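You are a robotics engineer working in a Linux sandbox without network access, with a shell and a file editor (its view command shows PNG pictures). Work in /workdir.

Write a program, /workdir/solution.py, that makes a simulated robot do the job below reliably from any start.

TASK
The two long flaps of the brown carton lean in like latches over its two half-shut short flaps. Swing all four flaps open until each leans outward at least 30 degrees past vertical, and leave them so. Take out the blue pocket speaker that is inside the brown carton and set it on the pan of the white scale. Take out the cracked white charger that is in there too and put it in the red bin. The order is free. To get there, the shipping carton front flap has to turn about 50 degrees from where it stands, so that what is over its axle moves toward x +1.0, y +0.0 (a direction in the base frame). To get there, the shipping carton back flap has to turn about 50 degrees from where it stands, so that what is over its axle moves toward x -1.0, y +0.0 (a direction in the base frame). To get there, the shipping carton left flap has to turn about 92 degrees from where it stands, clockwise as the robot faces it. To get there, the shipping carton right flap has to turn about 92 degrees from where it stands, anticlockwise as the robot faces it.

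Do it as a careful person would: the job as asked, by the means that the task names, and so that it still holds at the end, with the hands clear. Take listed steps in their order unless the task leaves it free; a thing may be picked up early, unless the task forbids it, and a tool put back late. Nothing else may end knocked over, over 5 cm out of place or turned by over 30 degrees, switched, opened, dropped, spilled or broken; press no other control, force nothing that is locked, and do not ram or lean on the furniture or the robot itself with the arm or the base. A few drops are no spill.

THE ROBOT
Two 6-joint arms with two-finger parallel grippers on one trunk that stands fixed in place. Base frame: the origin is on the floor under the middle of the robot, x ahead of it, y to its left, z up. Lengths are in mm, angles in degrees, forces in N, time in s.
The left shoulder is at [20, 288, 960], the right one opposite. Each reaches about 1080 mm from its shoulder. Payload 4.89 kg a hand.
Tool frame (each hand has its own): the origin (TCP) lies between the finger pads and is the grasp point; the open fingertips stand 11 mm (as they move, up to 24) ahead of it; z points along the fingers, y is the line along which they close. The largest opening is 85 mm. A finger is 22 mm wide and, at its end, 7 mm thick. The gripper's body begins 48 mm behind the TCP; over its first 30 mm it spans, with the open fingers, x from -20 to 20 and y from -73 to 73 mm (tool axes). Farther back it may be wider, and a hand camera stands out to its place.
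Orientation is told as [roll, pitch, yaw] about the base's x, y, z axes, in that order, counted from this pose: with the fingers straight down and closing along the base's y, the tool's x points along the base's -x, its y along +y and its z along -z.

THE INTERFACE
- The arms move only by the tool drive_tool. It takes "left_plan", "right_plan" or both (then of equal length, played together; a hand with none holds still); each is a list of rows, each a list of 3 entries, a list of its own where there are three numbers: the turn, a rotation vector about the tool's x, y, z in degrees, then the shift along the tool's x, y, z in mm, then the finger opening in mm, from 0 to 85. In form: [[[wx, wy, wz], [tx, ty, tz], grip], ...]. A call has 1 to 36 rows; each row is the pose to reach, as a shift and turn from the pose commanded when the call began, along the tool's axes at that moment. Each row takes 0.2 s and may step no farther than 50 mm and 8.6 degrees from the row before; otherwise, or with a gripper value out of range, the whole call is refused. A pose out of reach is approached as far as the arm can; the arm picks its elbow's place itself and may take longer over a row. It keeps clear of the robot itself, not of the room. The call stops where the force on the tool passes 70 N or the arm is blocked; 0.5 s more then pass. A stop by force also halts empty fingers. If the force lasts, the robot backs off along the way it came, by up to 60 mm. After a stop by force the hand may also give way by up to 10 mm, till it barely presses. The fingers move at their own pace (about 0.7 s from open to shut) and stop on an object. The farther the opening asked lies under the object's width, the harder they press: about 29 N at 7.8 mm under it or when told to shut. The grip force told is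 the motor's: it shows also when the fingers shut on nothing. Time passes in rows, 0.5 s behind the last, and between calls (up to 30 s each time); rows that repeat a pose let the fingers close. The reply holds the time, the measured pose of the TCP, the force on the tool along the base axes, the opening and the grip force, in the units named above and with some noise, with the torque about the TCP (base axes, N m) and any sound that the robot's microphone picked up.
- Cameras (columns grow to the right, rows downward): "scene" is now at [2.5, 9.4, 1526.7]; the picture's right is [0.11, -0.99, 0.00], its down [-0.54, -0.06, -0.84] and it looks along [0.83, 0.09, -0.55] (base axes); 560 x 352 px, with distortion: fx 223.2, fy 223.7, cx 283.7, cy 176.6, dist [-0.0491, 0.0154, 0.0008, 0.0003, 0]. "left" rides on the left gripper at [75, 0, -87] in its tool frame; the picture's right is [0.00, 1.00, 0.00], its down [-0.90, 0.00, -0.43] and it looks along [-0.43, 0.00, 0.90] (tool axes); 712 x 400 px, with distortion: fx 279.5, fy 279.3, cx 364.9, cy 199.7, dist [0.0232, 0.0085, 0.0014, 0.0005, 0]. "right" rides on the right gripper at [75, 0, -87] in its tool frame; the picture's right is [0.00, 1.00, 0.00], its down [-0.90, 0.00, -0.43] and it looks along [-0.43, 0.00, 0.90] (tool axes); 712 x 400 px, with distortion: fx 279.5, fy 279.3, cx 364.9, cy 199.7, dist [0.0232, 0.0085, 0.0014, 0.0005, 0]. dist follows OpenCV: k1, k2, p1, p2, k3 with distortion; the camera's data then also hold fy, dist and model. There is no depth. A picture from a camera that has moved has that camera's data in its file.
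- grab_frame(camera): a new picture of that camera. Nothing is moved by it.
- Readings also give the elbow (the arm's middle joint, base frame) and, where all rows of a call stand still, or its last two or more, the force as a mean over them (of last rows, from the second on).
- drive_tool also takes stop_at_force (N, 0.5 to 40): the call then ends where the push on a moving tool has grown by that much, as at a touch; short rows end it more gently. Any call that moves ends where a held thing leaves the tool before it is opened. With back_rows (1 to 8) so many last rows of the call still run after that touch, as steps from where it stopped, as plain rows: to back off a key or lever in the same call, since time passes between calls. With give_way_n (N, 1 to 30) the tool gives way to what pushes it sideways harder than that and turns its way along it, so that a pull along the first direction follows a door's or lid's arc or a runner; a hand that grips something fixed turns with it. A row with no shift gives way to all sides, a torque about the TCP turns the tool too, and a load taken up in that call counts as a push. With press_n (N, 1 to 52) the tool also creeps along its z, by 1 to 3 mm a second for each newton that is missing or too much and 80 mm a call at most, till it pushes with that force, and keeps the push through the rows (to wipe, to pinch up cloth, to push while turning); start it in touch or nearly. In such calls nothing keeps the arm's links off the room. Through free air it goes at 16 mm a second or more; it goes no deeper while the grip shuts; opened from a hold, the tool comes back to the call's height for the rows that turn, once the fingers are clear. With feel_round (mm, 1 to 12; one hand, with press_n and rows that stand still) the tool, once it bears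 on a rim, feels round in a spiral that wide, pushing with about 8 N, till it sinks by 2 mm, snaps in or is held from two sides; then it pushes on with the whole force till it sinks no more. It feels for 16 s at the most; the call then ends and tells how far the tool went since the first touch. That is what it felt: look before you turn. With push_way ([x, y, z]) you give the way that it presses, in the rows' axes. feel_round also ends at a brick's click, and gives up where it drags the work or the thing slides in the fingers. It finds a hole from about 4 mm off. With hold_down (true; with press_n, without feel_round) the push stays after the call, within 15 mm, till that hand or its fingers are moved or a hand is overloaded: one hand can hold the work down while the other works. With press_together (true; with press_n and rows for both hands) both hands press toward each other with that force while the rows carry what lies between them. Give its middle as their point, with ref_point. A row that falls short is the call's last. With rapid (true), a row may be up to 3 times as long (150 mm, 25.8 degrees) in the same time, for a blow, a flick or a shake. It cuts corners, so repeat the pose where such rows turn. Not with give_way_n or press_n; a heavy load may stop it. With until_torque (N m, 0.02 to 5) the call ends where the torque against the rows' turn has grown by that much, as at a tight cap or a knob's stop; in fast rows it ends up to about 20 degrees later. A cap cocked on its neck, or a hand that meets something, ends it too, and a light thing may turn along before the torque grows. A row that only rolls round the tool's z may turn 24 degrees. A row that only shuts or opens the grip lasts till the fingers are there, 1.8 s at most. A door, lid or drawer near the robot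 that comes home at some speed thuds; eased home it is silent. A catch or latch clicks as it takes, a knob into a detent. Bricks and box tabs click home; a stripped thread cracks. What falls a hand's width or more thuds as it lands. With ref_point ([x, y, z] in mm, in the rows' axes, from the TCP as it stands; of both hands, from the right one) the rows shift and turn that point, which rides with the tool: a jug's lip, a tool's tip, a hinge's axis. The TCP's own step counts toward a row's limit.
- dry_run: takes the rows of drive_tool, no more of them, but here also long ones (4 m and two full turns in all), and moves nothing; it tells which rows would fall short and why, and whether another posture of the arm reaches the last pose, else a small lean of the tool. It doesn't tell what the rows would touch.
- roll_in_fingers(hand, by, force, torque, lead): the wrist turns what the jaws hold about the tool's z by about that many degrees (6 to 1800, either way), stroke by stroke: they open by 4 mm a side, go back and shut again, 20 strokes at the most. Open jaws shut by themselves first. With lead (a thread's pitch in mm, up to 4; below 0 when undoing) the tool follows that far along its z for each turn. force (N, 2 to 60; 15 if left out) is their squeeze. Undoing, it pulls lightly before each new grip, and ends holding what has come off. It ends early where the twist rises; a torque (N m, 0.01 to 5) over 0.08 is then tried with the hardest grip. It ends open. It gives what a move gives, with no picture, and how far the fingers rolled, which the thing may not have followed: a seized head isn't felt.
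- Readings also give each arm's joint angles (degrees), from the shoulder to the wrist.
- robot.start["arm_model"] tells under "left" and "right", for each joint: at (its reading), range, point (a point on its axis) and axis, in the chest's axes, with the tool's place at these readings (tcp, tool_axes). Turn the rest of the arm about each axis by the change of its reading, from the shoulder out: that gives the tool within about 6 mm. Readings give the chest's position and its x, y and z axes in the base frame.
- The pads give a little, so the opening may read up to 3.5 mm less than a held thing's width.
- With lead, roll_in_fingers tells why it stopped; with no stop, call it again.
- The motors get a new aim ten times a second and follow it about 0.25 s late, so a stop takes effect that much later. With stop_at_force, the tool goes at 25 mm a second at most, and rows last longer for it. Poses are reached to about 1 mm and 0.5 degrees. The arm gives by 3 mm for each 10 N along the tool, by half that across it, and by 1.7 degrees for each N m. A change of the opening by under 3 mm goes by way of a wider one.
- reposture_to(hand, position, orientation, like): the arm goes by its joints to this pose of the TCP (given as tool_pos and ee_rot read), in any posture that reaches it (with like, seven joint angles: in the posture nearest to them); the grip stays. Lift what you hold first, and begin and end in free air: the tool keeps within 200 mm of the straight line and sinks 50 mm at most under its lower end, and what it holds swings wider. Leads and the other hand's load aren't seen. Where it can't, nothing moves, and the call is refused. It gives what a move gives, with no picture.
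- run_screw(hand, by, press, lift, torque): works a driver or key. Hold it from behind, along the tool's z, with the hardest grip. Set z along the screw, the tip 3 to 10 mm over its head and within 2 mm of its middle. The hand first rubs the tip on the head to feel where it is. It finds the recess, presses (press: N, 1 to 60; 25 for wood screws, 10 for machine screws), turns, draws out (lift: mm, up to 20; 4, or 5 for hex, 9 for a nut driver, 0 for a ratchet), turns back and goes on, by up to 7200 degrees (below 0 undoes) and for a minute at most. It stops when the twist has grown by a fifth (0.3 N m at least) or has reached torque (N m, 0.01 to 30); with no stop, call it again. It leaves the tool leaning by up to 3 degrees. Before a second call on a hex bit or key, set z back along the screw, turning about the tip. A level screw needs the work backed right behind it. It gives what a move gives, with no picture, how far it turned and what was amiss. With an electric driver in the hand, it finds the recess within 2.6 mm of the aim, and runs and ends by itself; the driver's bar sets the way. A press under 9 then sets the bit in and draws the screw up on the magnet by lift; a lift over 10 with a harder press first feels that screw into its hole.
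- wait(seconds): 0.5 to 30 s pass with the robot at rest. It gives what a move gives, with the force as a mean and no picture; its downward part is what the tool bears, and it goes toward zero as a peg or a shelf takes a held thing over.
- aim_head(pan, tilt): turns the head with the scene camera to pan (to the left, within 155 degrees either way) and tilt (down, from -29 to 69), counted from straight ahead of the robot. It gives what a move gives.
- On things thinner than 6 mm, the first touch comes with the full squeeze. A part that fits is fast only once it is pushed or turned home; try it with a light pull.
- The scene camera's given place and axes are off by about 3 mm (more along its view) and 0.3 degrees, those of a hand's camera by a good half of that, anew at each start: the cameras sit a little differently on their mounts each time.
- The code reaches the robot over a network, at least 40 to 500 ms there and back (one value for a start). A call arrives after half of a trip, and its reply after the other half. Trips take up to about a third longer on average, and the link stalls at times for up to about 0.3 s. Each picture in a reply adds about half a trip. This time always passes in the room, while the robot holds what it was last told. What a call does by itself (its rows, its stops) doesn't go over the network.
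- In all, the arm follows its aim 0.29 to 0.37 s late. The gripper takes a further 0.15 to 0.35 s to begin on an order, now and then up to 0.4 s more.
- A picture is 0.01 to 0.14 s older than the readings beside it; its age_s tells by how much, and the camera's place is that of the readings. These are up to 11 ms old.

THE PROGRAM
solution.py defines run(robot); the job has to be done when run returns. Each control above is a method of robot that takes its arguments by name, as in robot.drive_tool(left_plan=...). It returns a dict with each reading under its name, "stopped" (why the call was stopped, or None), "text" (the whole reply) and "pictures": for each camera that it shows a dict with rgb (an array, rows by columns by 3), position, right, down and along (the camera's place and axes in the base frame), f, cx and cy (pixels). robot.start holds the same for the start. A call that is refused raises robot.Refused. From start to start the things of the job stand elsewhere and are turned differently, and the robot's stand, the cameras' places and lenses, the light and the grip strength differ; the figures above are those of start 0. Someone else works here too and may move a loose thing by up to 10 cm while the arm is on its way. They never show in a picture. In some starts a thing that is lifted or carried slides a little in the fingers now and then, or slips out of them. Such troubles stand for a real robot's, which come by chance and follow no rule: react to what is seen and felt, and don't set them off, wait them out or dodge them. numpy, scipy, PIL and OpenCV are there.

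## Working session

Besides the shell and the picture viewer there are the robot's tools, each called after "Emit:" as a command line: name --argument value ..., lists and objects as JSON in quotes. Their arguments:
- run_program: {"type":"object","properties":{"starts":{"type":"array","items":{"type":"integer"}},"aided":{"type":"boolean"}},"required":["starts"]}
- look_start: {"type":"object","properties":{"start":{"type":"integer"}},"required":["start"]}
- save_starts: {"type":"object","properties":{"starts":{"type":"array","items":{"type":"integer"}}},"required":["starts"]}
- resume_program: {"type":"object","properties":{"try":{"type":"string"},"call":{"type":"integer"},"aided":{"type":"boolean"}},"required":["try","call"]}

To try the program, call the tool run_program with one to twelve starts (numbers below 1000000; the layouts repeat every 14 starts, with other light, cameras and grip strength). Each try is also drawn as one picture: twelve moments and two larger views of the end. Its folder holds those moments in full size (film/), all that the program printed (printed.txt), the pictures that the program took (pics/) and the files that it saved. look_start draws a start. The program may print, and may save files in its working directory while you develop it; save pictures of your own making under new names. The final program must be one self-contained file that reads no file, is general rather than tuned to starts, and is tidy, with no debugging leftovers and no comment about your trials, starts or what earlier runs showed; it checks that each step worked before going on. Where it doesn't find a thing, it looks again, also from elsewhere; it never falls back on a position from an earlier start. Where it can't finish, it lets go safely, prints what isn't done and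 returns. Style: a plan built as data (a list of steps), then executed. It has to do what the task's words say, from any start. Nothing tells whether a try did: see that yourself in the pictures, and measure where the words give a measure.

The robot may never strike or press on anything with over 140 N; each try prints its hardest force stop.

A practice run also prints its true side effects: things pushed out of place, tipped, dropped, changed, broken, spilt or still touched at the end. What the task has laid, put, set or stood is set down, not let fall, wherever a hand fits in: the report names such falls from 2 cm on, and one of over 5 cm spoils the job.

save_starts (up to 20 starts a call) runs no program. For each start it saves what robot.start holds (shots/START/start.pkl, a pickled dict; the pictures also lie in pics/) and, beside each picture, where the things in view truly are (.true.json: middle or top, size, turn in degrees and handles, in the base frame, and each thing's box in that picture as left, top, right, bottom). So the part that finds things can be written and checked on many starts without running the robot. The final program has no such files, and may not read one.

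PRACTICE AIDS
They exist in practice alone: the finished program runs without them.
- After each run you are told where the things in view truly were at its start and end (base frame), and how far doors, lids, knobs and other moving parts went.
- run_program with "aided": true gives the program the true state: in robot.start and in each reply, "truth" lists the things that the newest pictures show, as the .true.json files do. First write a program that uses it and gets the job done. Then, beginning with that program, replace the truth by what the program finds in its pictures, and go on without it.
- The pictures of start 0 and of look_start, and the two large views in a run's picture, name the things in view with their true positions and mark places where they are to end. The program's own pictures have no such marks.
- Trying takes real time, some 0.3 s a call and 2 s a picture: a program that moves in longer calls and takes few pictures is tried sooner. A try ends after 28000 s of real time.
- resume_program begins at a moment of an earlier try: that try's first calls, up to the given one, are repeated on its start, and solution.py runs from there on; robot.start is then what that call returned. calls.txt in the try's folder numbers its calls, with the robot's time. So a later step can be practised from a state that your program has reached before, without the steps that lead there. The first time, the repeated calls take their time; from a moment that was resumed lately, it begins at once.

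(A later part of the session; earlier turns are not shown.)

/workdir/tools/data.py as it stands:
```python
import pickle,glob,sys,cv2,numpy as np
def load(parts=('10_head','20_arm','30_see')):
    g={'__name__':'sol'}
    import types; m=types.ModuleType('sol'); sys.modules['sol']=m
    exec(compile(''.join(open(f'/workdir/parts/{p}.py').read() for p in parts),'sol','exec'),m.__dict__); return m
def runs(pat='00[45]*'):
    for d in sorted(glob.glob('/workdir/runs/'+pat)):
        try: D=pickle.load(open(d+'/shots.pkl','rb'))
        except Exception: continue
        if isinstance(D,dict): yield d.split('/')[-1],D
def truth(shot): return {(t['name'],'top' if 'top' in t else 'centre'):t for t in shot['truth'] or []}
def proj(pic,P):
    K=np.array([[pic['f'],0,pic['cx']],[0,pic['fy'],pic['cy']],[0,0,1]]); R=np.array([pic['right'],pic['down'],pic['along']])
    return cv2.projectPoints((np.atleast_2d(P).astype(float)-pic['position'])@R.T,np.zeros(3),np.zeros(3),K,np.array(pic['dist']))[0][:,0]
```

```bash
cd /workdir && cat parts/50_job.py
```

```text
# ---------------------------------------------------------------- the job

class Job:
    """What is known of the bench, and the steps of the plan.

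    A step is called again and again: it looks, gives True if it finds its work done, and else does some of it.
    """

    def __init__(self, robot):
        self.body = Body(robot)
        self.carton = self.scale = self.bin = None
        self.flaps = {name: flap.ajar for name, flap in FLAPS.items()}
        self.pushed = set()
        self.things = {}
        self.astray = set()     # things that have left the hand without being set down
        self.carried = None
        self.snags = 0          # times in a row that the hand met something on its way to a grip
        self.at_work = None

    def solids(self, but):
        """Everything that an arm has to keep clear of; surfaces to stand things on get some slack."""
        bench = Block(self.carton.x, 0, BENCH_Z - 100, 0, (3000, 3000, 100))
        solids = [bench.solid(15), self.scale.solid(15), *self.carton.walls(4), *self.bin.walls(BIN_WALL)]
        solids += [flap_solid(self.carton, FLAPS[name], angle) for name, angle in self.flaps.items()]
        return solids + [thing.solid() for name, thing in self.things.items() if name != but]

    def floor_for(self, name):
        """A function that gives the height on which the thing would rest at some points."""
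        floors = [(self.carton, BENCH_Z + CARTON_FLOOR), (self.scale, self.scale.top), (self.bin, BENCH_Z + BIN_FLOOR)]
        if name == "charger" and "speaker" in self.things:
            floors.append((self.things["speaker"], self.things["speaker"].top))
        return lambda points: np.max([np.where(place.covers(points), z, BENCH_Z) for place, z in floors], axis=0)

    def planner(self, name, least):
        return Planner(self.body.arms, name, self.things[name], self.solids(but=name), least)

    def hand_for(self, point):
        return "left" if point[1] > (self.carton.y + self.scale.y) / 2 else "right"

    def use(self, hand):
        """Give the space over the bench to this hand."""
        if self.at_work == OTHER[hand]:
            self.body.park(self.at_work)
        self.at_work = hand

    def look(self, hand, target, distance, spin=0.0):
        self.use(hand)
        self.body.grip[hand] = 85.0
        self.body.point_at(hand, target, distance, spin)
        if self.body.opening(hand) < 80:
            self.body.set_grip(hand, 85.0)
        return self.body.view(hand)

    # ------------------------------------------------------------ the carton, the scale and the bin

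    def survey(self):
        self.clear_hands()
        for pan, tilt in ((0, 38), (20, 42), (-20, 42), (0, 50)):
            self.body.aim_head(pan, tilt)
            view = self.body.view("scene")
            self.carton = self.carton or find_carton(view, None, self.flaps)
            self.scale, self.bin = self.scale or find_scale(view, None), self.bin or find_bin(view, None)
            if self.carton and self.scale and self.bin:
                break
        else:
            raise Stuck("they are not all in sight")
        self.body.aim_head(np.degrees(np.arctan2(self.scale.y, self.scale.x)), 38)
        for spin in (0.0, 45.0):
            view = self.look("right", (self.scale.foot + self.bin.foot) / 2, 400.0, spin)
            scale, red_bin = find_scale(view, self.scale), find_bin(view, self.bin)
            self.scale, self.bin = scale or self.scale, red_bin or self.bin
            if scale and red_bin:
                return True
        return False

    def look_at_carton(self):
        """Find the carton anew from above and from the head, and measure the flaps that have been pushed."""
        for back in (200.0, 120.0, 260.0):
            views = self.look("left", self.carton.to_base([-back, 0, 170]), 300.0), self.body.view("scene")
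            for _ in range(2):
                sightings = [(view, carton) for view in views if (carton := find_carton(view, self.carton, self.flaps))]
                angles = {name: flap_angle(sightings, self.flaps, name) for name in self.pushed if sightings}
                expected = self.flaps
                self.flaps = {**expected, **{name: FLAP_AIM if angle >= FLAP_ENOUGH else angle for name, angle in angles.items()}}
                if self.flaps == expected:
                    break
            if sightings and sightings[0][0] is views[0]:
                self.carton = sightings[0][1]
                return
        if not sightings:
            raise Stuck("the carton is out of sight")
        self.carton = sightings[0][1]

    def still_in_place(self, goal, hand):
        """Look at the bin or the scale from the hand over it and from the head; follow it if it has been moved."""
        find, known = {"bin": find_bin, "scale": find_scale}[goal], getattr(self, goal)
        seen = [place for place in (find(self.body.view(camera), known) for camera in (hand, "scene")) if place]
        if not seen or any(agree(place, known, 22.0) for place in seen):
            return True
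        setattr(self, goal, seen[0])
        return False

    # ------------------------------------------------------------ the flaps

    def open_flaps(self, *names):
        self.look_at_carton()
        shut = [name for name in names if self.flaps[name] < FLAP_ENOUGH]
        for name in shut:
            self.push_flap(name)
        return not shut

    def push_flap(self, name):
        """Dip the shut fingers in behind the flap's edge and sweep it outward along its arc."""
        body, flap = self.body, FLAPS[name]
        spin = self.carton.yaw + (0.0 if flap.bearing % 180 == 0 else -90.0)

        def pushing(angle, lean):
            hinge, outward, _, up = flap_frame(self.carton, flap, angle)
            if angle < 0:
                touch, inward = hinge + FLAP_LENGTH * up - FLAP_BITE * UP, -outward
            else:
                touch, inward = hinge + (FLAP_LENGTH - FLAP_BITE) * up, np.cross(np.cross(outward, UP), up)
            pose = np.r_[touch, lean * heading(self.carton.yaw)[:2], spin]
            axes = tool_axes(pose)[0]
            pose[:3] += (2 + np.abs(inward @ axes) @ (11, 7, 0)) * inward - fingertip(0) * axes[:, 2]
            return pose

        for lean in range(0, 50, 5):
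            sweep = np.array([pushing(angle, lean) for angle in np.linspace(flap.ajar - 14, FLAP_AIM, 28)])
            if body.arms["left"].posture(sweep)[0].min() > 25:
                break
        inward = np.r_[-heading(self.carton.yaw + flap.bearing), 0, 0, 0]
        body.grip["left"] = 0.0
        body.travel("left", raised(sweep[0] + 6 * inward, 60))
        if not body.feel("left", sweep[0] + 6 * inward, force=6.0):
            body.drive("left", np.vstack([sweep, sweep[-1:]]), stop_at_force=6.0)
            self.pushed.add(name)
            self.flaps[name] = FLAP_AIM
        body.move("left", raised(body.pose("left"), 35) + 10 * inward)

    # ------------------------------------------------------------ finding the things

    def places_to_look(self, name):
        last = self.things[name].foot if name in self.things else self.carton.foot
        others = [self.carton.foot, self.scale.foot, self.bin.foot]
        others += [last + 220 * heading(bearing) for bearing in (180, -90, 0, 90)]
        return [last] + sorted((place for place in others if np.linalg.norm(place - last) > 60),
                               key=lambda place: np.linalg.norm(place - last))

    def locate(self, name):
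        """Look where the thing was last, then wherever it may have got to."""
        faint = []
        for place, spin in itertools.product(self.places_to_look(name), (-90.0, 0.0)):
            hand = self.hand_for(place)
            view = self.look(hand, place, 330.0, spin if hand == "left" else spin + 90)
            if name in self.note_things(view, place):
                return
            seen = self.seen_in_place(view, name) if name in self.things and name not in self.astray else None
            if not seen:
                outline = find_by_outline(view, name, ways_to_lie(name), place, 190, self.floor_for(name), FAINT[name])
                seen = outline if outline and any(agree(outline, other, 12.0) for other in faint) else None
                faint += [outline] if outline else []
            if seen:
                self.things[name] = seen
                return
        raise Stuck(f"the {name} is nowhere to be seen")

    def note_things(self, view, place):
        """Note the things that show plainly round a place, and give their names."""
        speaker = find_by_outline(view, "speaker", ways_to_lie("speaker"), place, 190, self.floor_for("speaker"), 0.48)
        self.things.update({"speaker": speaker} if speaker else {})
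        charger = find_by_marks(view, place, 190, self.floor_for("charger"))
        self.things.update({"charger": charger} if charger else {})
        return [name for name, thing in (("speaker", speaker), ("charger", charger)) if thing]

    def seen_in_place(self, view, name):
        """The thing, if it shows at least faintly just where it is thought to lie."""
        thing, floor_at = self.things[name], self.floor_for(name)
        reach = thing.size[0] / 2
        seen = find_by_marks(view, thing.foot, reach, floor_at) if name == "charger" else None
        seen = seen or find_by_outline(view, name, [thing.size], thing.foot, reach, floor_at, 0.25, closed=0.0)
        return seen if seen and agree(seen, thing, 11.0) else None

    def has_arrived(self, name, goal):
        thing = self.things[name]
        if goal == "bin":
            return bool(self.bin.covers(thing.foot, -15.0))
        return bool(pan_of(self.scale).covers(thing.corners(), 6.0).all())

    # ------------------------------------------------------------ moving the things

    def bring(self, name, goal):
        if self.carried:
            self.set_down(goal, *self.carried)
            return False
        if name in self.things and self.carton.covers(self.things[name].foot):
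            self.look_at_carton()
        self.locate(name)
        arrived = self.has_arrived(name, goal)
        if arrived and name not in self.astray:
            return True
        near_hand = self.hand_for(self.things[name].foot)
        for least in (GOOD_ROOM, TIGHT_ROOM)[:2 - self.snags]:
            planner = self.planner(name, least)
            for relay, hand in itertools.product((False, True), (near_hand, OTHER[near_hand])):
                hold, grasp = planner.best_hold(hand, *self.spots(planner, goal, hand, relay))
                if hold:
                    self.pick_up(name, hold, grasp, relay)
                    return False
        self.snags = 0
        if not arrived:
            self.drag(name, near_hand)
        return arrived

    def spots(self, planner, goal, hand, relay):
        """Where the hand may set the thing down, and the costs; for a relay, where the other hand can take over."""
        spots, costs = bin_spots(self.bin) if goal == "bin" else pan_spots(self.scale, planner.size)
        if not relay:
            return spots, costs
        between, between_costs = relay_spots(self.scale, planner.size)
        return between, between_costs + planner.relay_costs(OTHER[hand], between, spots, costs)

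    def approach(self, name, hand, reach, opening):
        """Bring the hand over the thing; tells whether that still lies there."""
        self.use(hand)
        self.body.grip[hand] = opening
        self.body.travel(hand, reach.top())
        self.body.move(hand, reach.above(110), step=25.0)
        return self.seen_in_place(self.body.view(hand), name) is not None

    def pick_up(self, name, hold, grasp, relay):
        body, hand, size = self.body, hold.hand, self.things[name].size
        if self.approach(name, hand, grasp, open_width(size)):
            self.snags = self.snags + 1 if body.feel(hand, grasp.pose) else 0
            if not self.snags and self.seen_in_place(body.view(hand), name):
                body.set_grip(hand, 0.0)
                if abs(body.opening(hand) - size[1]) < 7:
                    self.carried, body.held[hand] = (name, hold, relay), size
                else:
                    body.set_grip(hand, open_width(size))
                    self.astray.add(name)
        body.move(hand, grasp.top(), step=25.0)

    def plan_drag(self, name, hand):
        shifts = self.planner(name, GOOD_ROOM).drags(hand, self.floor_for(name))[:8]
        for least, shift in itertools.product((GOOD_ROOM, TIGHT_ROOM, GRAZING), shifts):
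            reach = self.planner(name, least).reach_to_drag(hand, shift)
            if reach:
                return shift, reach
        raise Stuck(f"there is no room to take the {name}")

    def drag(self, name, hand):
        """Put the shut fingertips on the thing and draw it to where the hand fits round it."""
        shift, reach = self.plan_drag(name, hand)
        body, aside = self.body, np.r_[shift, 0, 0, 0]
        if self.approach(name, hand, reach, open_width(self.things[name].size)):
            body.set_grip(hand, 0.0)
            if body.feel(hand, reach.above(-8), force=3.0) and body.pose(hand)[2] < reach.pose[2] + 15:
                here, down = body.pose(hand), (-UP @ body.axes(hand)).tolist()
                body.drive(hand, densify([here, here + aside], 3.0), press_n=5.0, push_way=down)
        body.move(hand, replace(reach, pose=body.pose(hand)).top(), step=25.0)

    def set_down(self, goal, name, hold, relay):
        body, hand, size = self.body, hold.hand, self.things[name].size
        for least in (GOOD_ROOM, TIGHT_ROOM):
            planner = self.planner(name, least)
            spots, costs = self.spots(planner, goal, hand, relay)
            _, reach, k = planner.best_spot(hold, spots, costs)
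            if reach:
                break
        else:
            spots, costs = relay_spots(self.scale, size)
            _, reach, k = planner.best_spot(hold, spots, costs)
            if not reach:
                raise Stuck(f"there is no room to set the {name} down")
        body.travel(hand, reach.above(170), step=25.0)
        if self.still_in_place("bin" if self.bin.covers(spots[k, :3]) else "scale", hand):
            if self.lower(hand, reach):
                self.things[name] = Block(*spots[k], size)
                self.astray.discard(name)
                self.let_go()
        body.rise(hand)

    def lower(self, hand, reach):
        """Lower the held thing until it is borne, and flat if it hangs askew; tells whether it got down."""
        body = self.body
        if body.feel(hand, reach.above(25)) or body.feel(hand, reach.above(-12), force=4.0, step=2.5):
            if 5 < body.pose(hand)[2] - reach.pose[2] < 45:
                body.feel(hand, reach.pose, force=8.0, step=2.5)
        return body.pose(hand)[2] - reach.pose[2] < 28

    def let_go(self):
        name, hold, _ = self.carried
        self.carried = self.body.held[hold.hand] = None
        self.body.set_grip(hold.hand, open_width(self.things[name].size))

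    def clear_hands(self):
        for hand in OTHER:
            self.body.park(hand)
        self.at_work = None
        return True

    # ------------------------------------------------------------ troubles

    def recover(self):
        """After an interrupted move: note where a lost thing fell, and get clear."""
        if self.carried and not self.body.held[self.carried[1].hand]:
            (name, hold, _), self.carried = self.carried, None
            x, y = self.body.pose(hold.hand)[:2]
            self.things[name] = replace(self.things[name], x=x, y=y)
            self.astray.add(name)
        if self.at_work:
            self.body.rise(self.at_work)

    def give_up(self):
        """Lower what is still in the hand until it touches, let go and get clear."""
        if self.carried:
            hand = self.carried[1].hand
            here = self.body.pose(hand)
            self.body.feel(hand, raised(here, BENCH_Z + 20 - here[2]))
            self.let_go()
        self.recover()

    def carry_out(self, step):
        """Work at a step until it is found done; gives the reason if it is not."""
        trouble, reason = False, "it did not work out"
        for _ in range(step.rounds):
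            try:
                if trouble:
                    trouble = False
                    self.recover()
                if step.action(self, *step.arguments):
                    return None
            except (Interrupted, self.body.robot.Refused):
                trouble = True
            except Stuck as stuck:
                reason = str(stuck)
                break
        with contextlib.suppress(Interrupted, self.body.robot.Refused):
            self.give_up()
        return reason


@dataclass(frozen=True)
class Step:
    words: str
    action: object
    arguments: tuple = ()
    rounds: int = 4
    vital: bool = False


WORK = [
    Step("open the long flaps", Job.open_flaps, ("back", "front")),
    Step("open the short flaps", Job.open_flaps, ("right", "left")),
    Step("put the charger in the bin", Job.bring, ("charger", "bin"), rounds=24),
    Step("set the speaker on the scale", Job.bring, ("speaker", "scale"), rounds=24),
]
PLAN = [
    Step("find the carton, the scale and the bin", Job.survey, vital=True),
    *WORK,
    *WORK,      # once more, to see that it all still holds and to mend what does not
    Step("clear the hands", Job.clear_hands),
]


def run(robot):
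    job = Job(robot)
    undone = {step: "not begun" for step in PLAN}
    for step in PLAN:
        undone[step] = job.carry_out(step)
        if undone[step] and step.vital:
            break
    for step, reason in undone.items():
        if reason:
            print(f"Not done: {step.words} ({reason}).")
```

```bash
cd /workdir && ls runs | tail -20 && d=$(ls -d runs/009_*31*) && ls $d $d/film && cat $d/printed.txt | cut -c1-220 | head -150
```

```text
006_start10
006_start5
006_start6
006_start7
006_start9
007_start4
007_start6
007_start7
007_start9
008_start1
008_start10
008_start5
009_start22
009_start23
009_start25
009_start26
009_start27
009_start28
009_start30
009_start31
runs/009_start31:
calls.txt
film
film.png
pics
printed.txt
shots.pkl
solution.py

runs/009_start31/film:
00_0s.png
01_26s.png
02_54s.png
03_78s.png
04_107s.png
05_138s.png
06_175s.png
07_223s.png
08_267s.png
09_329s.png
10_392s.png
11_442s.png
  1 3.3 move/travel/park left [430.6, 418.5, 1299.2] [0.0, 0.0, 0.0] F [1.2, -0.2, 0.0] g 85.1  
  2 7.4 move/travel/park right [429.4, -419.1, 1299.0] [0.0, 0.0, 0.0] F [-0.5, 0.1, -0.6] g 85.1  
  3 8.9 survey/carry_out/run right [429.5, -419.1, 1299.0] [0.0, 0.0, 0.0] F [-0.5, -0.5, 0.3] g 85.1  
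  shot 0 call 4 scene
== find_carton () B(829 246 860 yaw 1 h170) s=0.59
== find_scale () B(819 -103 860 yaw -1 h18) s=0.81
== find_bin () B(739 -439 860 yaw 92 h125) s=0.81
  5 16.3 survey/carry_out/run right [429.5, -419.1, 1299.0] [0.0, 0.0, 0.0] F [0.4, 0.1, 0.0] g 85.1  
  6 20.6 move/travel/point_at right [759.1, -276.9, 1259.8] [0.8, -2.8, -0.2] F [-1.0, -0.1, -0.7] g 85.1  
  shot 1 call 7 right
== find_scale () B(825 -99 860 yaw 0 h18) s=0.74
== find_bin () B(742 -431 860 yaw 93 h125) s=0.67
== carry_out () None 
  8 26.4 move/travel/park right [430.4, -420.6, 1300.1] [-0.3, -0.3, 0.0] F [-0.2, 0.4, -0.7] g 85.1  
  9 30.1 move/travel/point_at left [629.5, 242.8, 1330.7] [0.0, 0.0, 0.0] F [-0.8, -0.3, -0.8] g 85.1  
  shot 2 call 10 left
  shot 3 call 11 scene
== find_carton () B(831 247 860 yaw 1 h170) s=0.61
== find_carton () B(829 247 860 yaw 0 h170) s=0.59
>> push_flap (back)
  12 37.6 move/travel/push_flap left [769.7, 246.7, 1198.1] [0.0, 0.0, 0.5] F [0.8, 0.1, 1.0] g 0.2  
  13 41.5 feel/push_flap/open_flaps left [769.2, 246.9, 1138.1] [0.0, 0.0, 0.5] F [0.9, -0.7, 0.7] g 0.2  
  14 48.5 push_flap/open_flaps/carry_out left [651.6, 243.8, 1111.8] [0.0, 0.0, 1.0] F [0.1, 0.2, 0.7] g 0.2  
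  15 50.1 move/push_flap/open_flaps left [661.6, 244.2, 1146.7] [0.0, 0.0, 1.0] F [-0.3, -0.6, 0.5] g 0.2  
>> push_flap (front)
  16 53.8 move/travel/push_flap left [879.8, 246.8, 1194.1] [-0.1, -34.9, 0.5] F [0.8, -0.1, -0.4] g 0.2  
  17 57.7 feel/push_flap/open_flaps left [879.9, 247.5, 1133.8] [-0.1, -34.9, 0.5] F [0.2, -0.7, -1.3] g 0.2  
  18 64.6 push_flap/open_flaps/carry_out left [999.3, 249.5, 1102.2] [0.3, -35.3, 0.7] F [0.2, 0.1, 0.1] g 0.2  
  19 66.4 move/push_flap/open_flaps left [989.4, 249.1, 1137.4] [0.3, -35.3, 0.7] F [-0.3, 0.0, -0.4] g 0.2  
  20 71.1 move/travel/point_at left [630.3, 245.3, 1330.2] [-0.2, 0.2, 0.1] F [-0.7, -0.5, -0.4] g 85.0  
  shot 4 call 21 left
  shot 5 call 22 scene
== find_carton () B(830 247 860 yaw 0 h170) s=0.58
== find_carton () B(829 246 860 yaw 0 h170) s=0.64
== flap_angle (front) 57.00 
== flap_angle (back) 57.00 
== carry_out () None 
  23 77.3 move/travel/point_at left [630.6, 246.2, 1330.3] [-0.2, 0.2, 0.1] F [0.5, -0.1, -0.1] g 85.0  
  shot 6 call 24 left
  shot 7 call 25 scene
== find_carton () B(829 248 860 yaw 0 h170) s=0.58
== find_carton () B(829 247 860 yaw 0 h170) s=0.64
== flap_angle (front) 57.00 
== flap_angle (back) 57.00 
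>> push_flap (right)
  26 87.4 move/travel/push_flap left [830.0, 286.2, 1144.2] [0.2, 0.4, -89.8] F [0.0, 0.1, -0.4] g 0.2  
  27 91.3 feel/push_flap/open_flaps left [829.6, 285.9, 1084.7] [0.2, -0.1, -89.8] F [0.2, 0.5, 0.3] g 0.2  
  28 101.1 push_flap/open_flaps/carry_out left [827.8, 467.2, 1106.0] [-0.2, 0.0, -89.8] F [-0.8, -0.1, -0.7] g 0.2  
  29 102.8 move/push_flap/open_flaps left [827.7, 456.9, 1141.8] [-0.2, 0.0, -89.8] F [-0.1, 0.3, 0.5] g 0.2  
>> push_flap (left)
  30 106.9 move/travel/push_flap left [824.7, 209.5, 1142.8] [15.1, -0.1, -89.6] F [0.4, 0.2, -1.1] g 0.2  
  31 110.6 feel/push_flap/open_flaps left [823.5, 210.8, 1082.7] [15.1, -0.1, -89.6] F [0.1, -0.2, 0.6] g 0.2  
  32 120.3 push_flap/open_flaps/carry_out left [823.8, 29.5, 1106.0] [15.1, -0.1, -89.6] F [0.0, 0.4, 0.0] g 0.2  
  33 122.0 move/push_flap/open_flaps left [824.0, 39.1, 1141.5] [14.9, 0.4, -89.6] F [0.1, 0.2, 0.0] g 0.2  
  34 128.0 move/travel/point_at left [629.5, 249.0, 1328.4] [-0.2, 0.1, -0.1] F [-0.6, 1.2, -0.3] g 84.6  
  shot 8 call 35 left
  shot 9 call 36 scene
== find_carton () B(830 248 860 yaw 0 h170) s=0.41
== find_carton () B(831 247 860 yaw 1 h170) s=0.67
== flap_angle (front) 59.00 
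== flap_angle (left) 57.00 
== flap_angle (right) 53.00 
== flap_angle (back) 57.00 
== carry_out () None 
  37 138.2 move/travel/point_at left [808.9, 252.2, 1189.7] [4.1, -1.1, -89.9] F [-0.4, -0.9, -0.9] g 84.6  
  shot 10 call 38 left
== find_by_outline (speaker) B(828 192 866 yaw -90 h46) s=0.65
== find_by_marks () B(829 313 866 yaw 89 h26) s=0.90
== has_arrived (charger bin) False 
>> pick_up (charger H(left -10 0) R([829, 311, 899, 0, 10, 89]) True)
  39 150.3 move/travel/approach left [822.3, 311.5, 1185.4] [-0.1, -10.2, 88.6] F [-0.4, 0.5, -0.4] g 66.2  
  40 151.6 move/travel/approach left [823.4, 310.3, 1184.2] [-0.1, -10.2, 89.1] F [-0.6, -0.1, -0.1] g 66.2  
  41 154.5 move/approach/pick_up left [827.7, 309.0, 1008.9] [0.3, -9.7, 89.1] F [-0.3, 0.7, -0.5] g 66.2  
  shot 11 call 42 left
== find_by_marks () B(833 310 866 yaw 90 h26) s=0.88
== seen_in_place (charger) B(833 310 866 yaw 90 h26) 
  43 161.2 feel/pick_up/bring left [829.2, 312.0, 899.3] [0.3, -10.2, 89.1] F [-0.1, 0.1, -0.9] g 66.2  
  shot 12 call 44 left
== find_by_marks () B(833 311 866 yaw 89 h26) s=0.86
== seen_in_place (charger) B(833 311 866 yaw 89 h26) 
  45 164.0 pick_up/bring/carry_out left [829.2, 311.8, 899.8] [-0.1, -10.2, 89.1] F [-0.1, -0.2, 2.2] g 46.0  
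  46 167.8 move/pick_up/bring left [822.9, 312.1, 1184.2] [0.2, -9.9, 89.0] F [0.6, 0.4, -1.1] g 46.0  
>> set_down (bin charger H(left -10 0) True)
  47 174.2 move/travel/set_down left [722.7, -63.7, 1080.7] [-0.2, -9.9, 74.8] F [-0.4, -0.6, -0.6] g 46.0  
  shot 13 call 48 left
== find_scale () B(828 -101 860 yaw 0 h18) s=0.58
  shot 14 call 49 scene
== find_scale () B(819 -104 860 yaw -1 h18) s=0.79
== still_in_place (scale left) True 
  50 182.9 feel/lower/set_down left [759.5, -62.3, 937.0] [-0.1, -10.0, 75.3] F [0.4, -0.4, -0.9] g 46.0  
  51 186.4 feel/lower/set_down left [759.8, -63.3, 914.9] [0.0, -9.9, 74.8] F [-0.3, 0.4, 1.1] g 46.0 stopped in row 12 (left hand): the force on the tool changed by as much as was asked; the commanded pose now lies on t
== lower (left) True 
  52 188.7 let_go/set_down/bring left [759.8, -63.3, 915.0] [-0.1, -9.9, 74.8] F [-0.2, -0.8, -0.5] g 66.5  
  53 192.1 move/rise/set_down left [641.2, -64.8, 1185.6] [-0.1, -9.9, 74.8] F [0.1, -1.0, -0.3] g 66.5  
  54 197.6 move/travel/park left [430.6, 419.6, 1301.4] [0.2, 0.1, 0.0] F [0.8, 0.3, 0.6] g 66.5  
  55 202.5 move/travel/point_at right [734.0, -73.4, 1206.6] [2.2, -4.4, 0.0] F [-0.6, -0.4, -1.1] g 85.1  
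  shot 15 call 56 right
== find_by_outline (speaker) None s=0.07
== find_by_marks () B(759 -64 878 yaw 75 h26) s=0.90
== has_arrived (charger bin) False 
>> pick_up (charger H(right -5 0) R([759, -66, 911, 1, 5, 75] slant) False)
  57 210.5 move/travel/approach right [753.5, -89.3, 1185.2] [0.2, -5.0, 74.7] F [-0.7, 0.1, -0.1] g 66.6  
  58 213.2 move/approach/pick_up right [756.7, -74.7, 1021.7] [-0.5, -5.0, 75.4] F [0.3, 0.3, 0.1] g 65.9  
  shot 16 call 59 right
== find_by_marks () B(759 -65 878 yaw 74 h26) s=0.89
== seen_in_place (charger) B(759 -65 878 yaw 74 h26) 
  60 219.9 feel/pick_up/bring right [758.7, -65.6, 911.1] [0.1, -4.9, 74.8] F [0.6, -0.9, 0.3] g 65.9  
  shot 17 call 61 right
== find_by_marks () B(758 -64 878 yaw 75 h26) s=0.83
== seen_in_place (charger) B(758 -64 878 yaw 75 h26) 
  62 223.1 pick_up/bring/carry_out right [758.7, -65.6, 911.3] [0.1, -4.9, 74.8] F [-0.8, -0.8, 0.4] g 46.1  
  63 226.5 move/pick_up/bring right [753.3, -89.3, 1184.6] [0.1, -4.9, 74.8] F [0.5, 0.1, -0.1] g 46.1  
>> set_down (bin charger H(right -5 0) False)
  64 232.3 move/travel/set_down right [730.6, -431.5, 1065.0] [0.2, -4.9, 3.2] F [0.2, -0.4, -0.4] g 46.1  
  shot 18 call 65 right
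== find_bin () B(741 -429 860 yaw 93 h125) s=0.47
  shot 19 call 66 scene
== find_bin () B(739 -438 860 yaw 92 h125) s=0.77
== still_in_place (bin right) True 
  67 241.8 feel/lower/set_down right [729.1, -431.7, 922.2] [0.2, -5.2, 2.7] F [0.4, 0.0, 0.3] g 46.1  
  68 244.7 feel/lower/set_down right [728.8, -431.7, 905.1] [0.2, -5.1, 2.7] F [0.1, 0.5, -0.1] g 46.1 stopped in row 9 (right hand): the force on the tool changed by as much as was asked; the commanded pose now lies on 
  69 246.5 feel/lower/set_down right [730.0, -431.9, 903.5] [0.1, -5.0, 2.7] F [0.2, 0.4, -0.7] g 46.1 stopped in row 5 (right hand): the force on the tool changed by as much as was asked; the commanded pose now lies on 
== lower (right) True 
  70 248.6 let_go/set_down/bring right [730.1, -431.9, 903.8] [0.1, -5.0, 2.7] F [0.4, 1.0, -0.4] g 66.6  
  71 252.4 move/rise/set_down right [729.7, -431.9, 1185.3] [0.1, -5.0, 2.7] F [0.1, -0.1, -0.2] g 66.6  
  72 255.3 move/travel/point_at right [731.4, -431.9, 1194.3] [-0.1, -0.1, 0.1] F [-0.2, -0.7, 0.3] g 85.2  
  shot 20 call 73 right
== find_by_outline (speaker) None s=0.19
== find_by_marks () B(730 -431 864 yaw 2 h26) s=0.87
== has_arrived (charger bin) True 
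== carry_out () None 
  74 261.4 move/travel/park right [430.7, -419.5, 1300.6] [0.1, 0.2, 0.1] F [0.4, 0.4, 0.6] g 85.2  
  75 265.7 move/travel/point_at left [629.6, 247.0, 1330.2] [0.2, 0.1, 0.0] F [0.3, -0.8, -0.8] g 85.1  
  shot 21 call 76 left
  shot 22 call 77 scene
== find_carton () B(830 248 860 yaw 0 h170) s=0.42
== find_carton () B(831 247 860 yaw 1 h170) s=0.67
== flap_angle (front) 59.00 
== flap_angle (left) 57.00 
== flap_angle (right) 55.00 
== flap_angle (back) 57.00 
  78 275.8 move/travel/point_at left [800.7, 199.6, 1195.5] [4.7, -1.6, -89.9] F [0.4, 0.1, -0.1] g 85.1  
  shot 23 call 79 left
== find_by_outline (speaker) B(828 192 866 yaw -90 h46) s=0.67
== find_by_marks () None s=0.51
== has_arrived (speaker scale) False 
>> pick_up (speaker H(left -10 0) R([828, 193, 904, 0, -10, -90]) True)
  80 283.5 move/travel/approach left [816.1, 192.0, 1184.6] [0.3, -9.8, -90.1] F [-0.6, -0.4, 0.1] g 85.1  
  81 286.2 move/approach/pick_up left [826.9, 192.2, 1014.5] [-0.2, -10.3, -90.1] F [-0.5, -0.4, 0.4] g 85.1  
  shot 24 call 82 left
```

```bash
cd /workdir && cat parts/90_dev.py && cat tools/clr.py && cat tools/brief.sh
```

```text
# ---- development wrapper
import pickle as _pk, sys as _sys, traceback as _tb, time as _tm
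_run=run
def _fmt(x):
    if isinstance(x,Block): return 'B(%.0f %.0f %.0f yaw %.0f h%.0f)'%(x.x,x.y,x.z,x.yaw,x.size[2])
    if isinstance(x,Reach): return 'R(%s%s)'%(x.pose.round().astype(int).tolist(),' slant' if x.slanted else '')
    if isinstance(x,Hold): return 'H(%s %.0f %.0f)'%(x.hand,x.tilt,x.shift)
    if isinstance(x,(tuple,list)): return '('+' '.join(_fmt(k) for k in x)+')'
    if isinstance(x,(float,np.floating)): return '%.2f'%x
    if isinstance(x,np.ndarray): return str(x.round(1).tolist()) if x.size<7 else '..'
    return str(x) if isinstance(x,(str,int,bool,np.bool_,type(None))) else '.'
_last={}
def _log(owner,name,before=False,quiet=False):
    f=owner[name] if isinstance(owner,dict) else getattr(owner,name)
    def g(*a,**k):
        if before: print('>>',name,_fmt(a[1:]))
        r=f(*a,**k)
        if quiet: _last['s']=r[0]
        elif not before: print('==',name,_fmt([x for x in a if isinstance(x,str)]),_fmt(r),'s=%.2f'%_last.pop('s') if 's' in _last else '')
        return r
    g.__code__=g.__code__.replace(co_name='_')
    if isinstance(owner,dict): owner[name]=g
    else: setattr(owner,name,g)
for _n in('find_carton','find_scale','find_bin','flap_angle','find_by_marks','find_by_outline'): _log(globals(),_n)
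_log(globals(),'match_marks',quiet=True); _log(View,'fit',quiet=True)
for _n in('pick_up','set_down','drag','recover','give_up','push_flap'): _log(Job,_n,before=True)
for _n in('seen_in_place','carry_out','still_in_place','has_arrived','lower'): _log(Job,_n)
class _Rec:
    def __init__(s,r): s.r=r; s.start=r.start; s.shots=[]; s.n=0; s.last=r.start; s.Refused=r.Refused
    def __getattr__(s,k):
        def call(**kw):
            d=getattr(s.r,k)(**kw); s.n+=1
            f=_sys._getframe(1); names=[]
            while f and len(names)<5:
                if f.f_code.co_name[0] not in '_<': names.append(f.f_code.co_name)
                f=f.f_back
            if k=='grab_frame':
                print('  shot',len(s.shots),'call',s.n,kw['camera'])
                s.shots.append(dict(call=s.n,cam=kw['camera'],pic=d['pictures'][kw['camera']],truth=d.get('truth'),by=names,reading={a:b for a,b in s.last.items() if a not in('pictures','truth','arm_model')}))
            elif 'time' in d:
                s.last=d; h='left' if 'left_plan' in kw else 'right'
                print(' ',s.n,d['time'],'/'.join(names[1:4]),h,d[h+'_tool_pos'],d[h+'_ee_rot'],'F',d[h+'_ft_force'],'g',d[h+'_grip_width'],d['stopped'] or '',[l for l in d['text'].split('\n') if 'sound' in l or 'hear' in l or 'short' in l] or '')
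            return d
        return call
def run(robot):
    r=_Rec(robot)
    try: _run(r)
    finally:
        _pk.dump(dict(start={k:v for k,v in robot.start.items() if k!='pictures'},shots=r.shots),open('shots.pkl','wb')); print(('cpu %.1f'%_tm.process_time()).ljust(1500))
import sys; sys.path.insert(0,'/workdir/tools')
from testplan import *
np.set_printoptions(precision=0,suppress=True,linewidth=200)
def report(j,hand,poses,opening,names=m.FLAPS):
    arm=j.body.arms[hand]; P,R=arm.outline(poses,opening,2)
    for n in names:
        a=j.flaps[n]
        s=[m.flap_solid(j.carton,m.FLAPS[n],a)]
        g=np.array([[m.gaps(P[i:i+1,k:k+1],R[k:k+1],s)[0] for k in range(P.shape[1])] for i in range(len(P))])
        i,k=np.unravel_index(g.argmin(),g.shape); print('   ',n,'gap %.0f'%g.min(),'pose',poses[i],'ball',k,P[i,k])
def topose(pos,rpy,spin):
    axes=m.Rotation.from_euler('xyz',rpy,degrees=True).as_matrix()@m.HAND_DOWN; z=axes[:,2]
    lean=np.degrees(np.arctan2(np.hypot(*z[:2]),-z[2]))*z[:2]/max(np.hypot(*z[:2]),1e-9)
    spun=m.tool_axes(np.r_[0,0,0,lean,0])[0].T@axes
    return np.r_[pos,lean,spin+m.wrapped(-np.degrees(np.arctan2(spun[1,0],spun[0,0]))+180-spin,180)]
if __name__=='__main__':
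  for (cx,cy),pos,rpy in (((779,250),[745.6,-112.3,935.6],[0.2,15.1,-134.9]),((779,250),[744.3,-115.2,918.5],[1.4,15.4,-134.6]),((750,216),[712.2,-147.3,933.7],[-0.1,20.0,-135.2]),((832,250),[796.6,-114.3,912.2],[0.1,14.8,-150.0]),((826,238),[789.0,-97.5,921.0],[0.5,20.0,-134.6]),
     ((800,299),[799,-41,912],[0,0,-45]),((800,340),[836.0,386.4,898.1],[-0.2,20.2,84.9])):
    j=mk(cx,cy,700,-400,0); pose=topose(pos,rpy,rpy[2]); print(cx,cy,pose)
    report(j,'left',pose[None],66)
for d in "$@"; do echo "## $d"; grep '^>>\|stopped in\|Not done\|False\|seen_in_place.*None\|== find_[csb].* None\|sound\|hear' $d/printed.txt | grep -v 'has_arrived\|push_flap (\|feel/lower.*force on the tool\|recover\|give_up\|set_down (' | sed 's/stopped in row.*hand): /STOP /; s/the force on the tool changed.*/force/; s/; the comm.*//; s/ F \[.*\] g/ g/' | cut -c1-130; done
```

```bash
cd /workdir && d=runs/009_start31; cat $d/printed.txt | cut -c1-200 | tail -n +150 | head -120; cat tools/testplan.py | head -40
```

```text
  shot 24 call 82 left
== find_by_outline (speaker) B(829 192 866 yaw -90 h46) s=0.66
== seen_in_place (speaker) B(829 192 866 yaw -90 h46) 
  83 292.8 feel/pick_up/bring left [827.7, 193.3, 903.7] [-0.1, -9.8, -90.1] F [0.1, -1.3, 0.4] g 85.1  
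  shot 25 call 84 left
== find_by_outline (speaker) B(829 192 866 yaw -90 h46) s=0.57
== seen_in_place (speaker) B(829 192 866 yaw -90 h46) 
  85 295.9 pick_up/bring/carry_out left [827.8, 193.4, 904.1] [0.0, -9.8, -90.1] F [-0.2, -0.4, -0.8] g 67.8  
  86 299.6 move/pick_up/bring left [815.3, 192.6, 1186.0] [0.2, -10.2, -90.0] F [0.0, -0.2, -2.3] g 67.8  
>> set_down (scale speaker H(left -10 0) True)
  87 308.5 move/travel/set_down left [685.0, -61.7, 1134.7] [0.2, -10.2, 74.8] F [-1.0, 0.0, -2.5] g 67.8  
  88 310.2 move/travel/set_down left [720.8, -61.5, 1086.8] [0.1, -9.7, 75.4] F [0.5, 0.3, -2.2] g 67.8  
  shot 26 call 89 left
== find_scale () B(829 -98 860 yaw -1 h18) s=0.34
  shot 27 call 90 scene
== find_scale () B(819 -104 860 yaw -1 h18) s=0.82
== still_in_place (scale left) True 
  91 319.3 feel/lower/set_down left [761.2, -60.9, 941.3] [-0.2, -10.3, 75.0] F [-0.3, 1.1, -2.7] g 67.8  
  92 321.9 feel/lower/set_down left [760.0, -60.3, 925.4] [-0.1, -10.3, 74.9] F [-0.2, -0.2, -1.6] g 67.8 stopped in row 9 (left hand): the force on the tool changed by as much as was asked; the comma
  93 323.7 feel/lower/set_down left [760.2, -61.6, 925.1] [0.0, -10.3, 74.9] F [0.0, -0.5, 0.7] g 67.8 stopped in row 4 (left hand): the force on the tool changed by as much as was asked; the commande
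== lower (left) True 
  94 325.8 let_go/set_down/bring left [760.2, -61.4, 925.2] [-0.1, -9.8, 74.9] F [0.7, 0.5, -0.9] g 85.3  
  95 329.3 move/rise/set_down left [643.1, -60.7, 1184.9] [-0.1, -9.8, 74.9] F [-1.1, -0.3, 0.8] g 85.3  
  96 334.6 move/travel/park left [429.9, 419.0, 1301.4] [0.1, 0.2, 0.2] F [0.0, 0.1, -1.4] g 85.3  
  97 339.5 move/travel/point_at right [734.3, -74.8, 1206.8] [2.3, -4.3, -0.2] F [0.1, -0.3, -0.4] g 85.2  
  shot 28 call 98 right
== find_by_outline (speaker) B(760 -56 878 yaw 77 h46) s=0.62
== find_by_marks () None s=0.55
== has_arrived (speaker scale) False 
>> pick_up (speaker H(right -15 0) R([760, -57, 916, 3, 15, 77]) False)
  99 349.0 move/travel/approach right [759.5, -56.3, 1184.9] [-0.3, -15.1, 76.9] F [-0.2, -0.2, -0.3] g 85.2  
  100 351.7 move/approach/pick_up right [759.6, -58.5, 1025.4] [0.2, -14.9, 76.9] F [-0.5, -0.1, 0.0] g 85.2  
  shot 29 call 101 right
== find_by_outline (speaker) B(760 -57 878 yaw 75 h46) s=0.62
== seen_in_place (speaker) B(760 -57 878 yaw 75 h46) 
  102 358.1 feel/pick_up/bring right [759.7, -57.4, 916.6] [0.2, -14.9, 76.9] F [0.8, -0.1, 0.7] g 85.2  
  shot 30 call 103 right
== find_by_outline (speaker) B(760 -57 878 yaw 75 h46) s=0.52
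== seen_in_place (speaker) B(760 -57 878 yaw 75 h46) 
  104 361.7 pick_up/bring/carry_out right [759.6, -57.3, 916.8] [0.2, -14.9, 76.9] F [-0.3, -0.5, 0.2] g 68.3  
  105 365.2 move/pick_up/bring right [759.0, -57.3, 1185.1] [-0.1, -15.0, 76.9] F [-0.7, -0.5, -2.1] g 68.3  
>> set_down (scale speaker H(right -15 0) False)
  106 371.2 move/travel/set_down right [843.6, -98.4, 1086.5] [-0.1, -15.2, 0.1] F [1.3, 0.5, -2.0] g 68.3  
  shot 31 call 107 right
== find_scale () B(754 -98 860 yaw -1 h18) s=0.30
  shot 32 call 108 scene
== find_scale () B(819 -104 860 yaw -1 h18) s=0.78
== still_in_place (scale right) True 
  109 380.1 feel/lower/set_down right [843.5, -98.8, 941.3] [-0.1, -15.2, 0.1] F [-0.3, -0.3, -2.8] g 68.3  
  110 383.6 feel/lower/set_down right [843.8, -98.3, 917.0] [0.1, -14.8, 0.1] F [0.2, -0.4, -2.4] g 68.3 stopped in row 13 (right hand): the force on the tool changed by as much as was asked; the comm
== lower (right) True 
  111 385.6 let_go/set_down/bring right [843.9, -98.3, 917.1] [0.1, -14.8, 0.1] F [0.3, 0.7, 0.8] g 85.3  
  112 389.2 move/rise/set_down right [843.6, -97.9, 1184.7] [0.1, -14.8, 0.1] F [-0.4, 0.2, -0.5] g 85.3  
  113 391.6 move/travel/point_at right [792.6, -121.4, 1202.4] [3.8, -9.1, -0.8] F [0.3, 0.0, -0.3] g 85.3  
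  shot 33 call 114 right
== find_by_outline (speaker) B(844 -97 878 yaw 0 h46) s=0.58
== find_by_marks () None s=0.48
== has_arrived (speaker scale) True 
== carry_out () None 
  115 400.2 move/travel/park right [431.0, -421.8, 1298.9] [0.0, 0.0, 0.2] F [0.1, -0.2, 0.3] g 85.3  
  116 403.9 move/travel/point_at left [629.9, 246.9, 1329.5] [0.0, 0.2, 0.2] F [0.3, -0.4, -0.3] g 85.3  
  shot 34 call 117 left
  shot 35 call 118 scene
== find_carton () B(830 248 860 yaw 0 h170) s=0.42
== find_carton () B(830 248 860 yaw 1 h170) s=0.67
== flap_angle (front) 59.00 
== flap_angle (left) 55.00 
== flap_angle (right) 53.00 
== flap_angle (back) 57.00 
== carry_out () None 
  119 411.1 move/travel/point_at left [629.5, 246.6, 1330.3] [0.0, -0.3, -0.3] F [-0.4, 0.0, 0.3] g 85.3  
  shot 36 call 120 left
  shot 37 call 121 scene
== find_carton () B(829 249 860 yaw 0 h170) s=0.42
== find_carton () B(830 248 860 yaw 1 h170) s=0.67
== flap_angle (front) 59.00 
== flap_angle (left) 55.00 
== flap_angle (right) 53.00 
== flap_angle (back) 57.00 
== carry_out () None 
  122 419.3 move/travel/park left [429.7, 420.2, 1299.9] [-0.3, 0.1, 0.2] F [0.2, 0.7, 0.1] g 85.3  
  123 423.4 move/travel/point_at right [728.7, -430.1, 1194.4] [0.0, 0.0, 0.2] F [-0.4, -0.1, -0.7] g 85.3  
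  shot 38 call 124 right
== find_by_outline (speaker) None s=0.19
== find_by_marks () B(730 -431 864 yaw 2 h26) s=0.86
== has_arrived (charger bin) True 
== carry_out () None 
  125 429.9 move/travel/point_at right [791.4, -118.8, 1204.9] [4.0, -9.3, -0.4] F [0.1, -0.4, 0.0] g 85.3  
  shot 39 call 126 right
== find_by_outline (speaker) B(844 -97 878 yaw 0 h46) s=0.59
== find_by_marks () None s=0.49
== has_arrived (speaker scale) True 
== carry_out () None 
  127 436.5 move/travel/park left [429.7, 420.3, 1301.0] [0.2, 0.0, 0.2] F [-0.1, 0.3, -0.2] g 85.3  
  128 441.3 move/travel/park right [429.6, -420.6, 1299.1] [-0.1, 0.0, 0.1] F [0.3, -0.3, -0.1] g 85.3  
== carry_out () None 
cpu 54.2                                                                                                                                                                                                
import sys; sys.path.insert(0,'/workdir/tools')
from data import *
import time,json
m=load(('10_head','20_arm','30_see','40_plan','50_job','90_dev'))
st=pickle.load(open('/workdir/shots/0/start.pkl','rb'))
class R: start=st
LAY=[(750,179,688,-434,84),(800,299,692,-374,124),(788,300,722,-314,103),(831,250,743,-431,93),(850,243,784,-398,192),(750,297,668,-366,254),(750,216,671,-388,164),(800,340,745,-267,-48),(850,359,792,-267,-52),(832,250,672,-384,84),(779,250,753,-407,86),(682,250,618,-349,104),(800,263,697,-370,45),(800,304,720,-330,0)]
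def rooms(j,P,hand,reach):
    arm=j.body.arms[hand]; path=arm.drawn_in(np.vstack([reach.pose,m.densify([reach.pose,reach.top()],8.)])); B,R=arm.outline(path,m.open_width(P.size),2)
    return 'links %.0f hand %.0f'%(m.gaps(B[:,:23],40.,P.solids).min(),m.gaps(B[:,23:],R[23:],P.solids).min())
def mk(cx,cy,bx,by,byaw):
    j=m.Job(R); j.carton=m.Block(cx,cy,860,0,m.CARTON_SIZE); j.scale=m.Block(cx-6,cy-350,860,0,m.SCALE_SIZE); j.bin=m.Block(bx,by,860,byaw,m.BIN_SIZE)
    j.flaps={n:57 for n in m.FLAPS}
    j.things={'speaker':m.Block(cx,cy-60,866,90,m.THING_SIZE['speaker']),'charger':m.Block(cx,cy+60,866,90,m.THING_SIZE['charger'])}
    j.locate=lambda name:None; j.look_at_carton=lambda:None
    j.has_arrived=lambda name,goal:False
    def pick(name,hold,grasp,relay):
        for least in (m.GOOD_ROOM,m.TIGHT_ROOM):
            P=j.planner(name,least); spots,costs=j.spots(P,j.goal,hold.hand,relay); sc,reach,k=P.best_spot(hold,spots,costs)
            if reach: break
        print('   ',name,m._fmt((hold,grasp,relay)),rooms(j,P,hold.hand,grasp),'->',m._fmt(reach),rooms(j,P,hold.hand,reach))
        j.things[name]=m.Block(*spots[k],P.size); j.again=relay
    def drag(name,hand):
        try: shift,reach=j.plan_drag(name,hand); least=round(float(j.body.arms[hand].clearance(reach.pose[None],0.,j.solids(name))[0]))
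        except m.Stuck: shift=reach=least=None
        print('    DRAG',name,m._fmt((shift,reach)),least); j.again=reach is not None
        if reach: t=j.things[name]; j.things[name]=m.replace(t,x=t.x+shift[0],y=t.y+shift[1])
    j.pick_up=pick; j.drag=drag
    return j
def go(j,name,goal):
    j.goal=goal
    for _ in range(5):
        t=time.time(); j.bring(name,goal)
        if time.time()-t>5: print('      slow %.1f'%(time.time()-t))
        if not j.again: break
if __name__=='__main__':
    if len(sys.argv)>1: m.Arm.LINK_RADIUS=float(sys.argv[1])
    for L in LAY:
        print('==',L); j=mk(*L); go(j,'charger','bin'); go(j,'speaker','scale')
```

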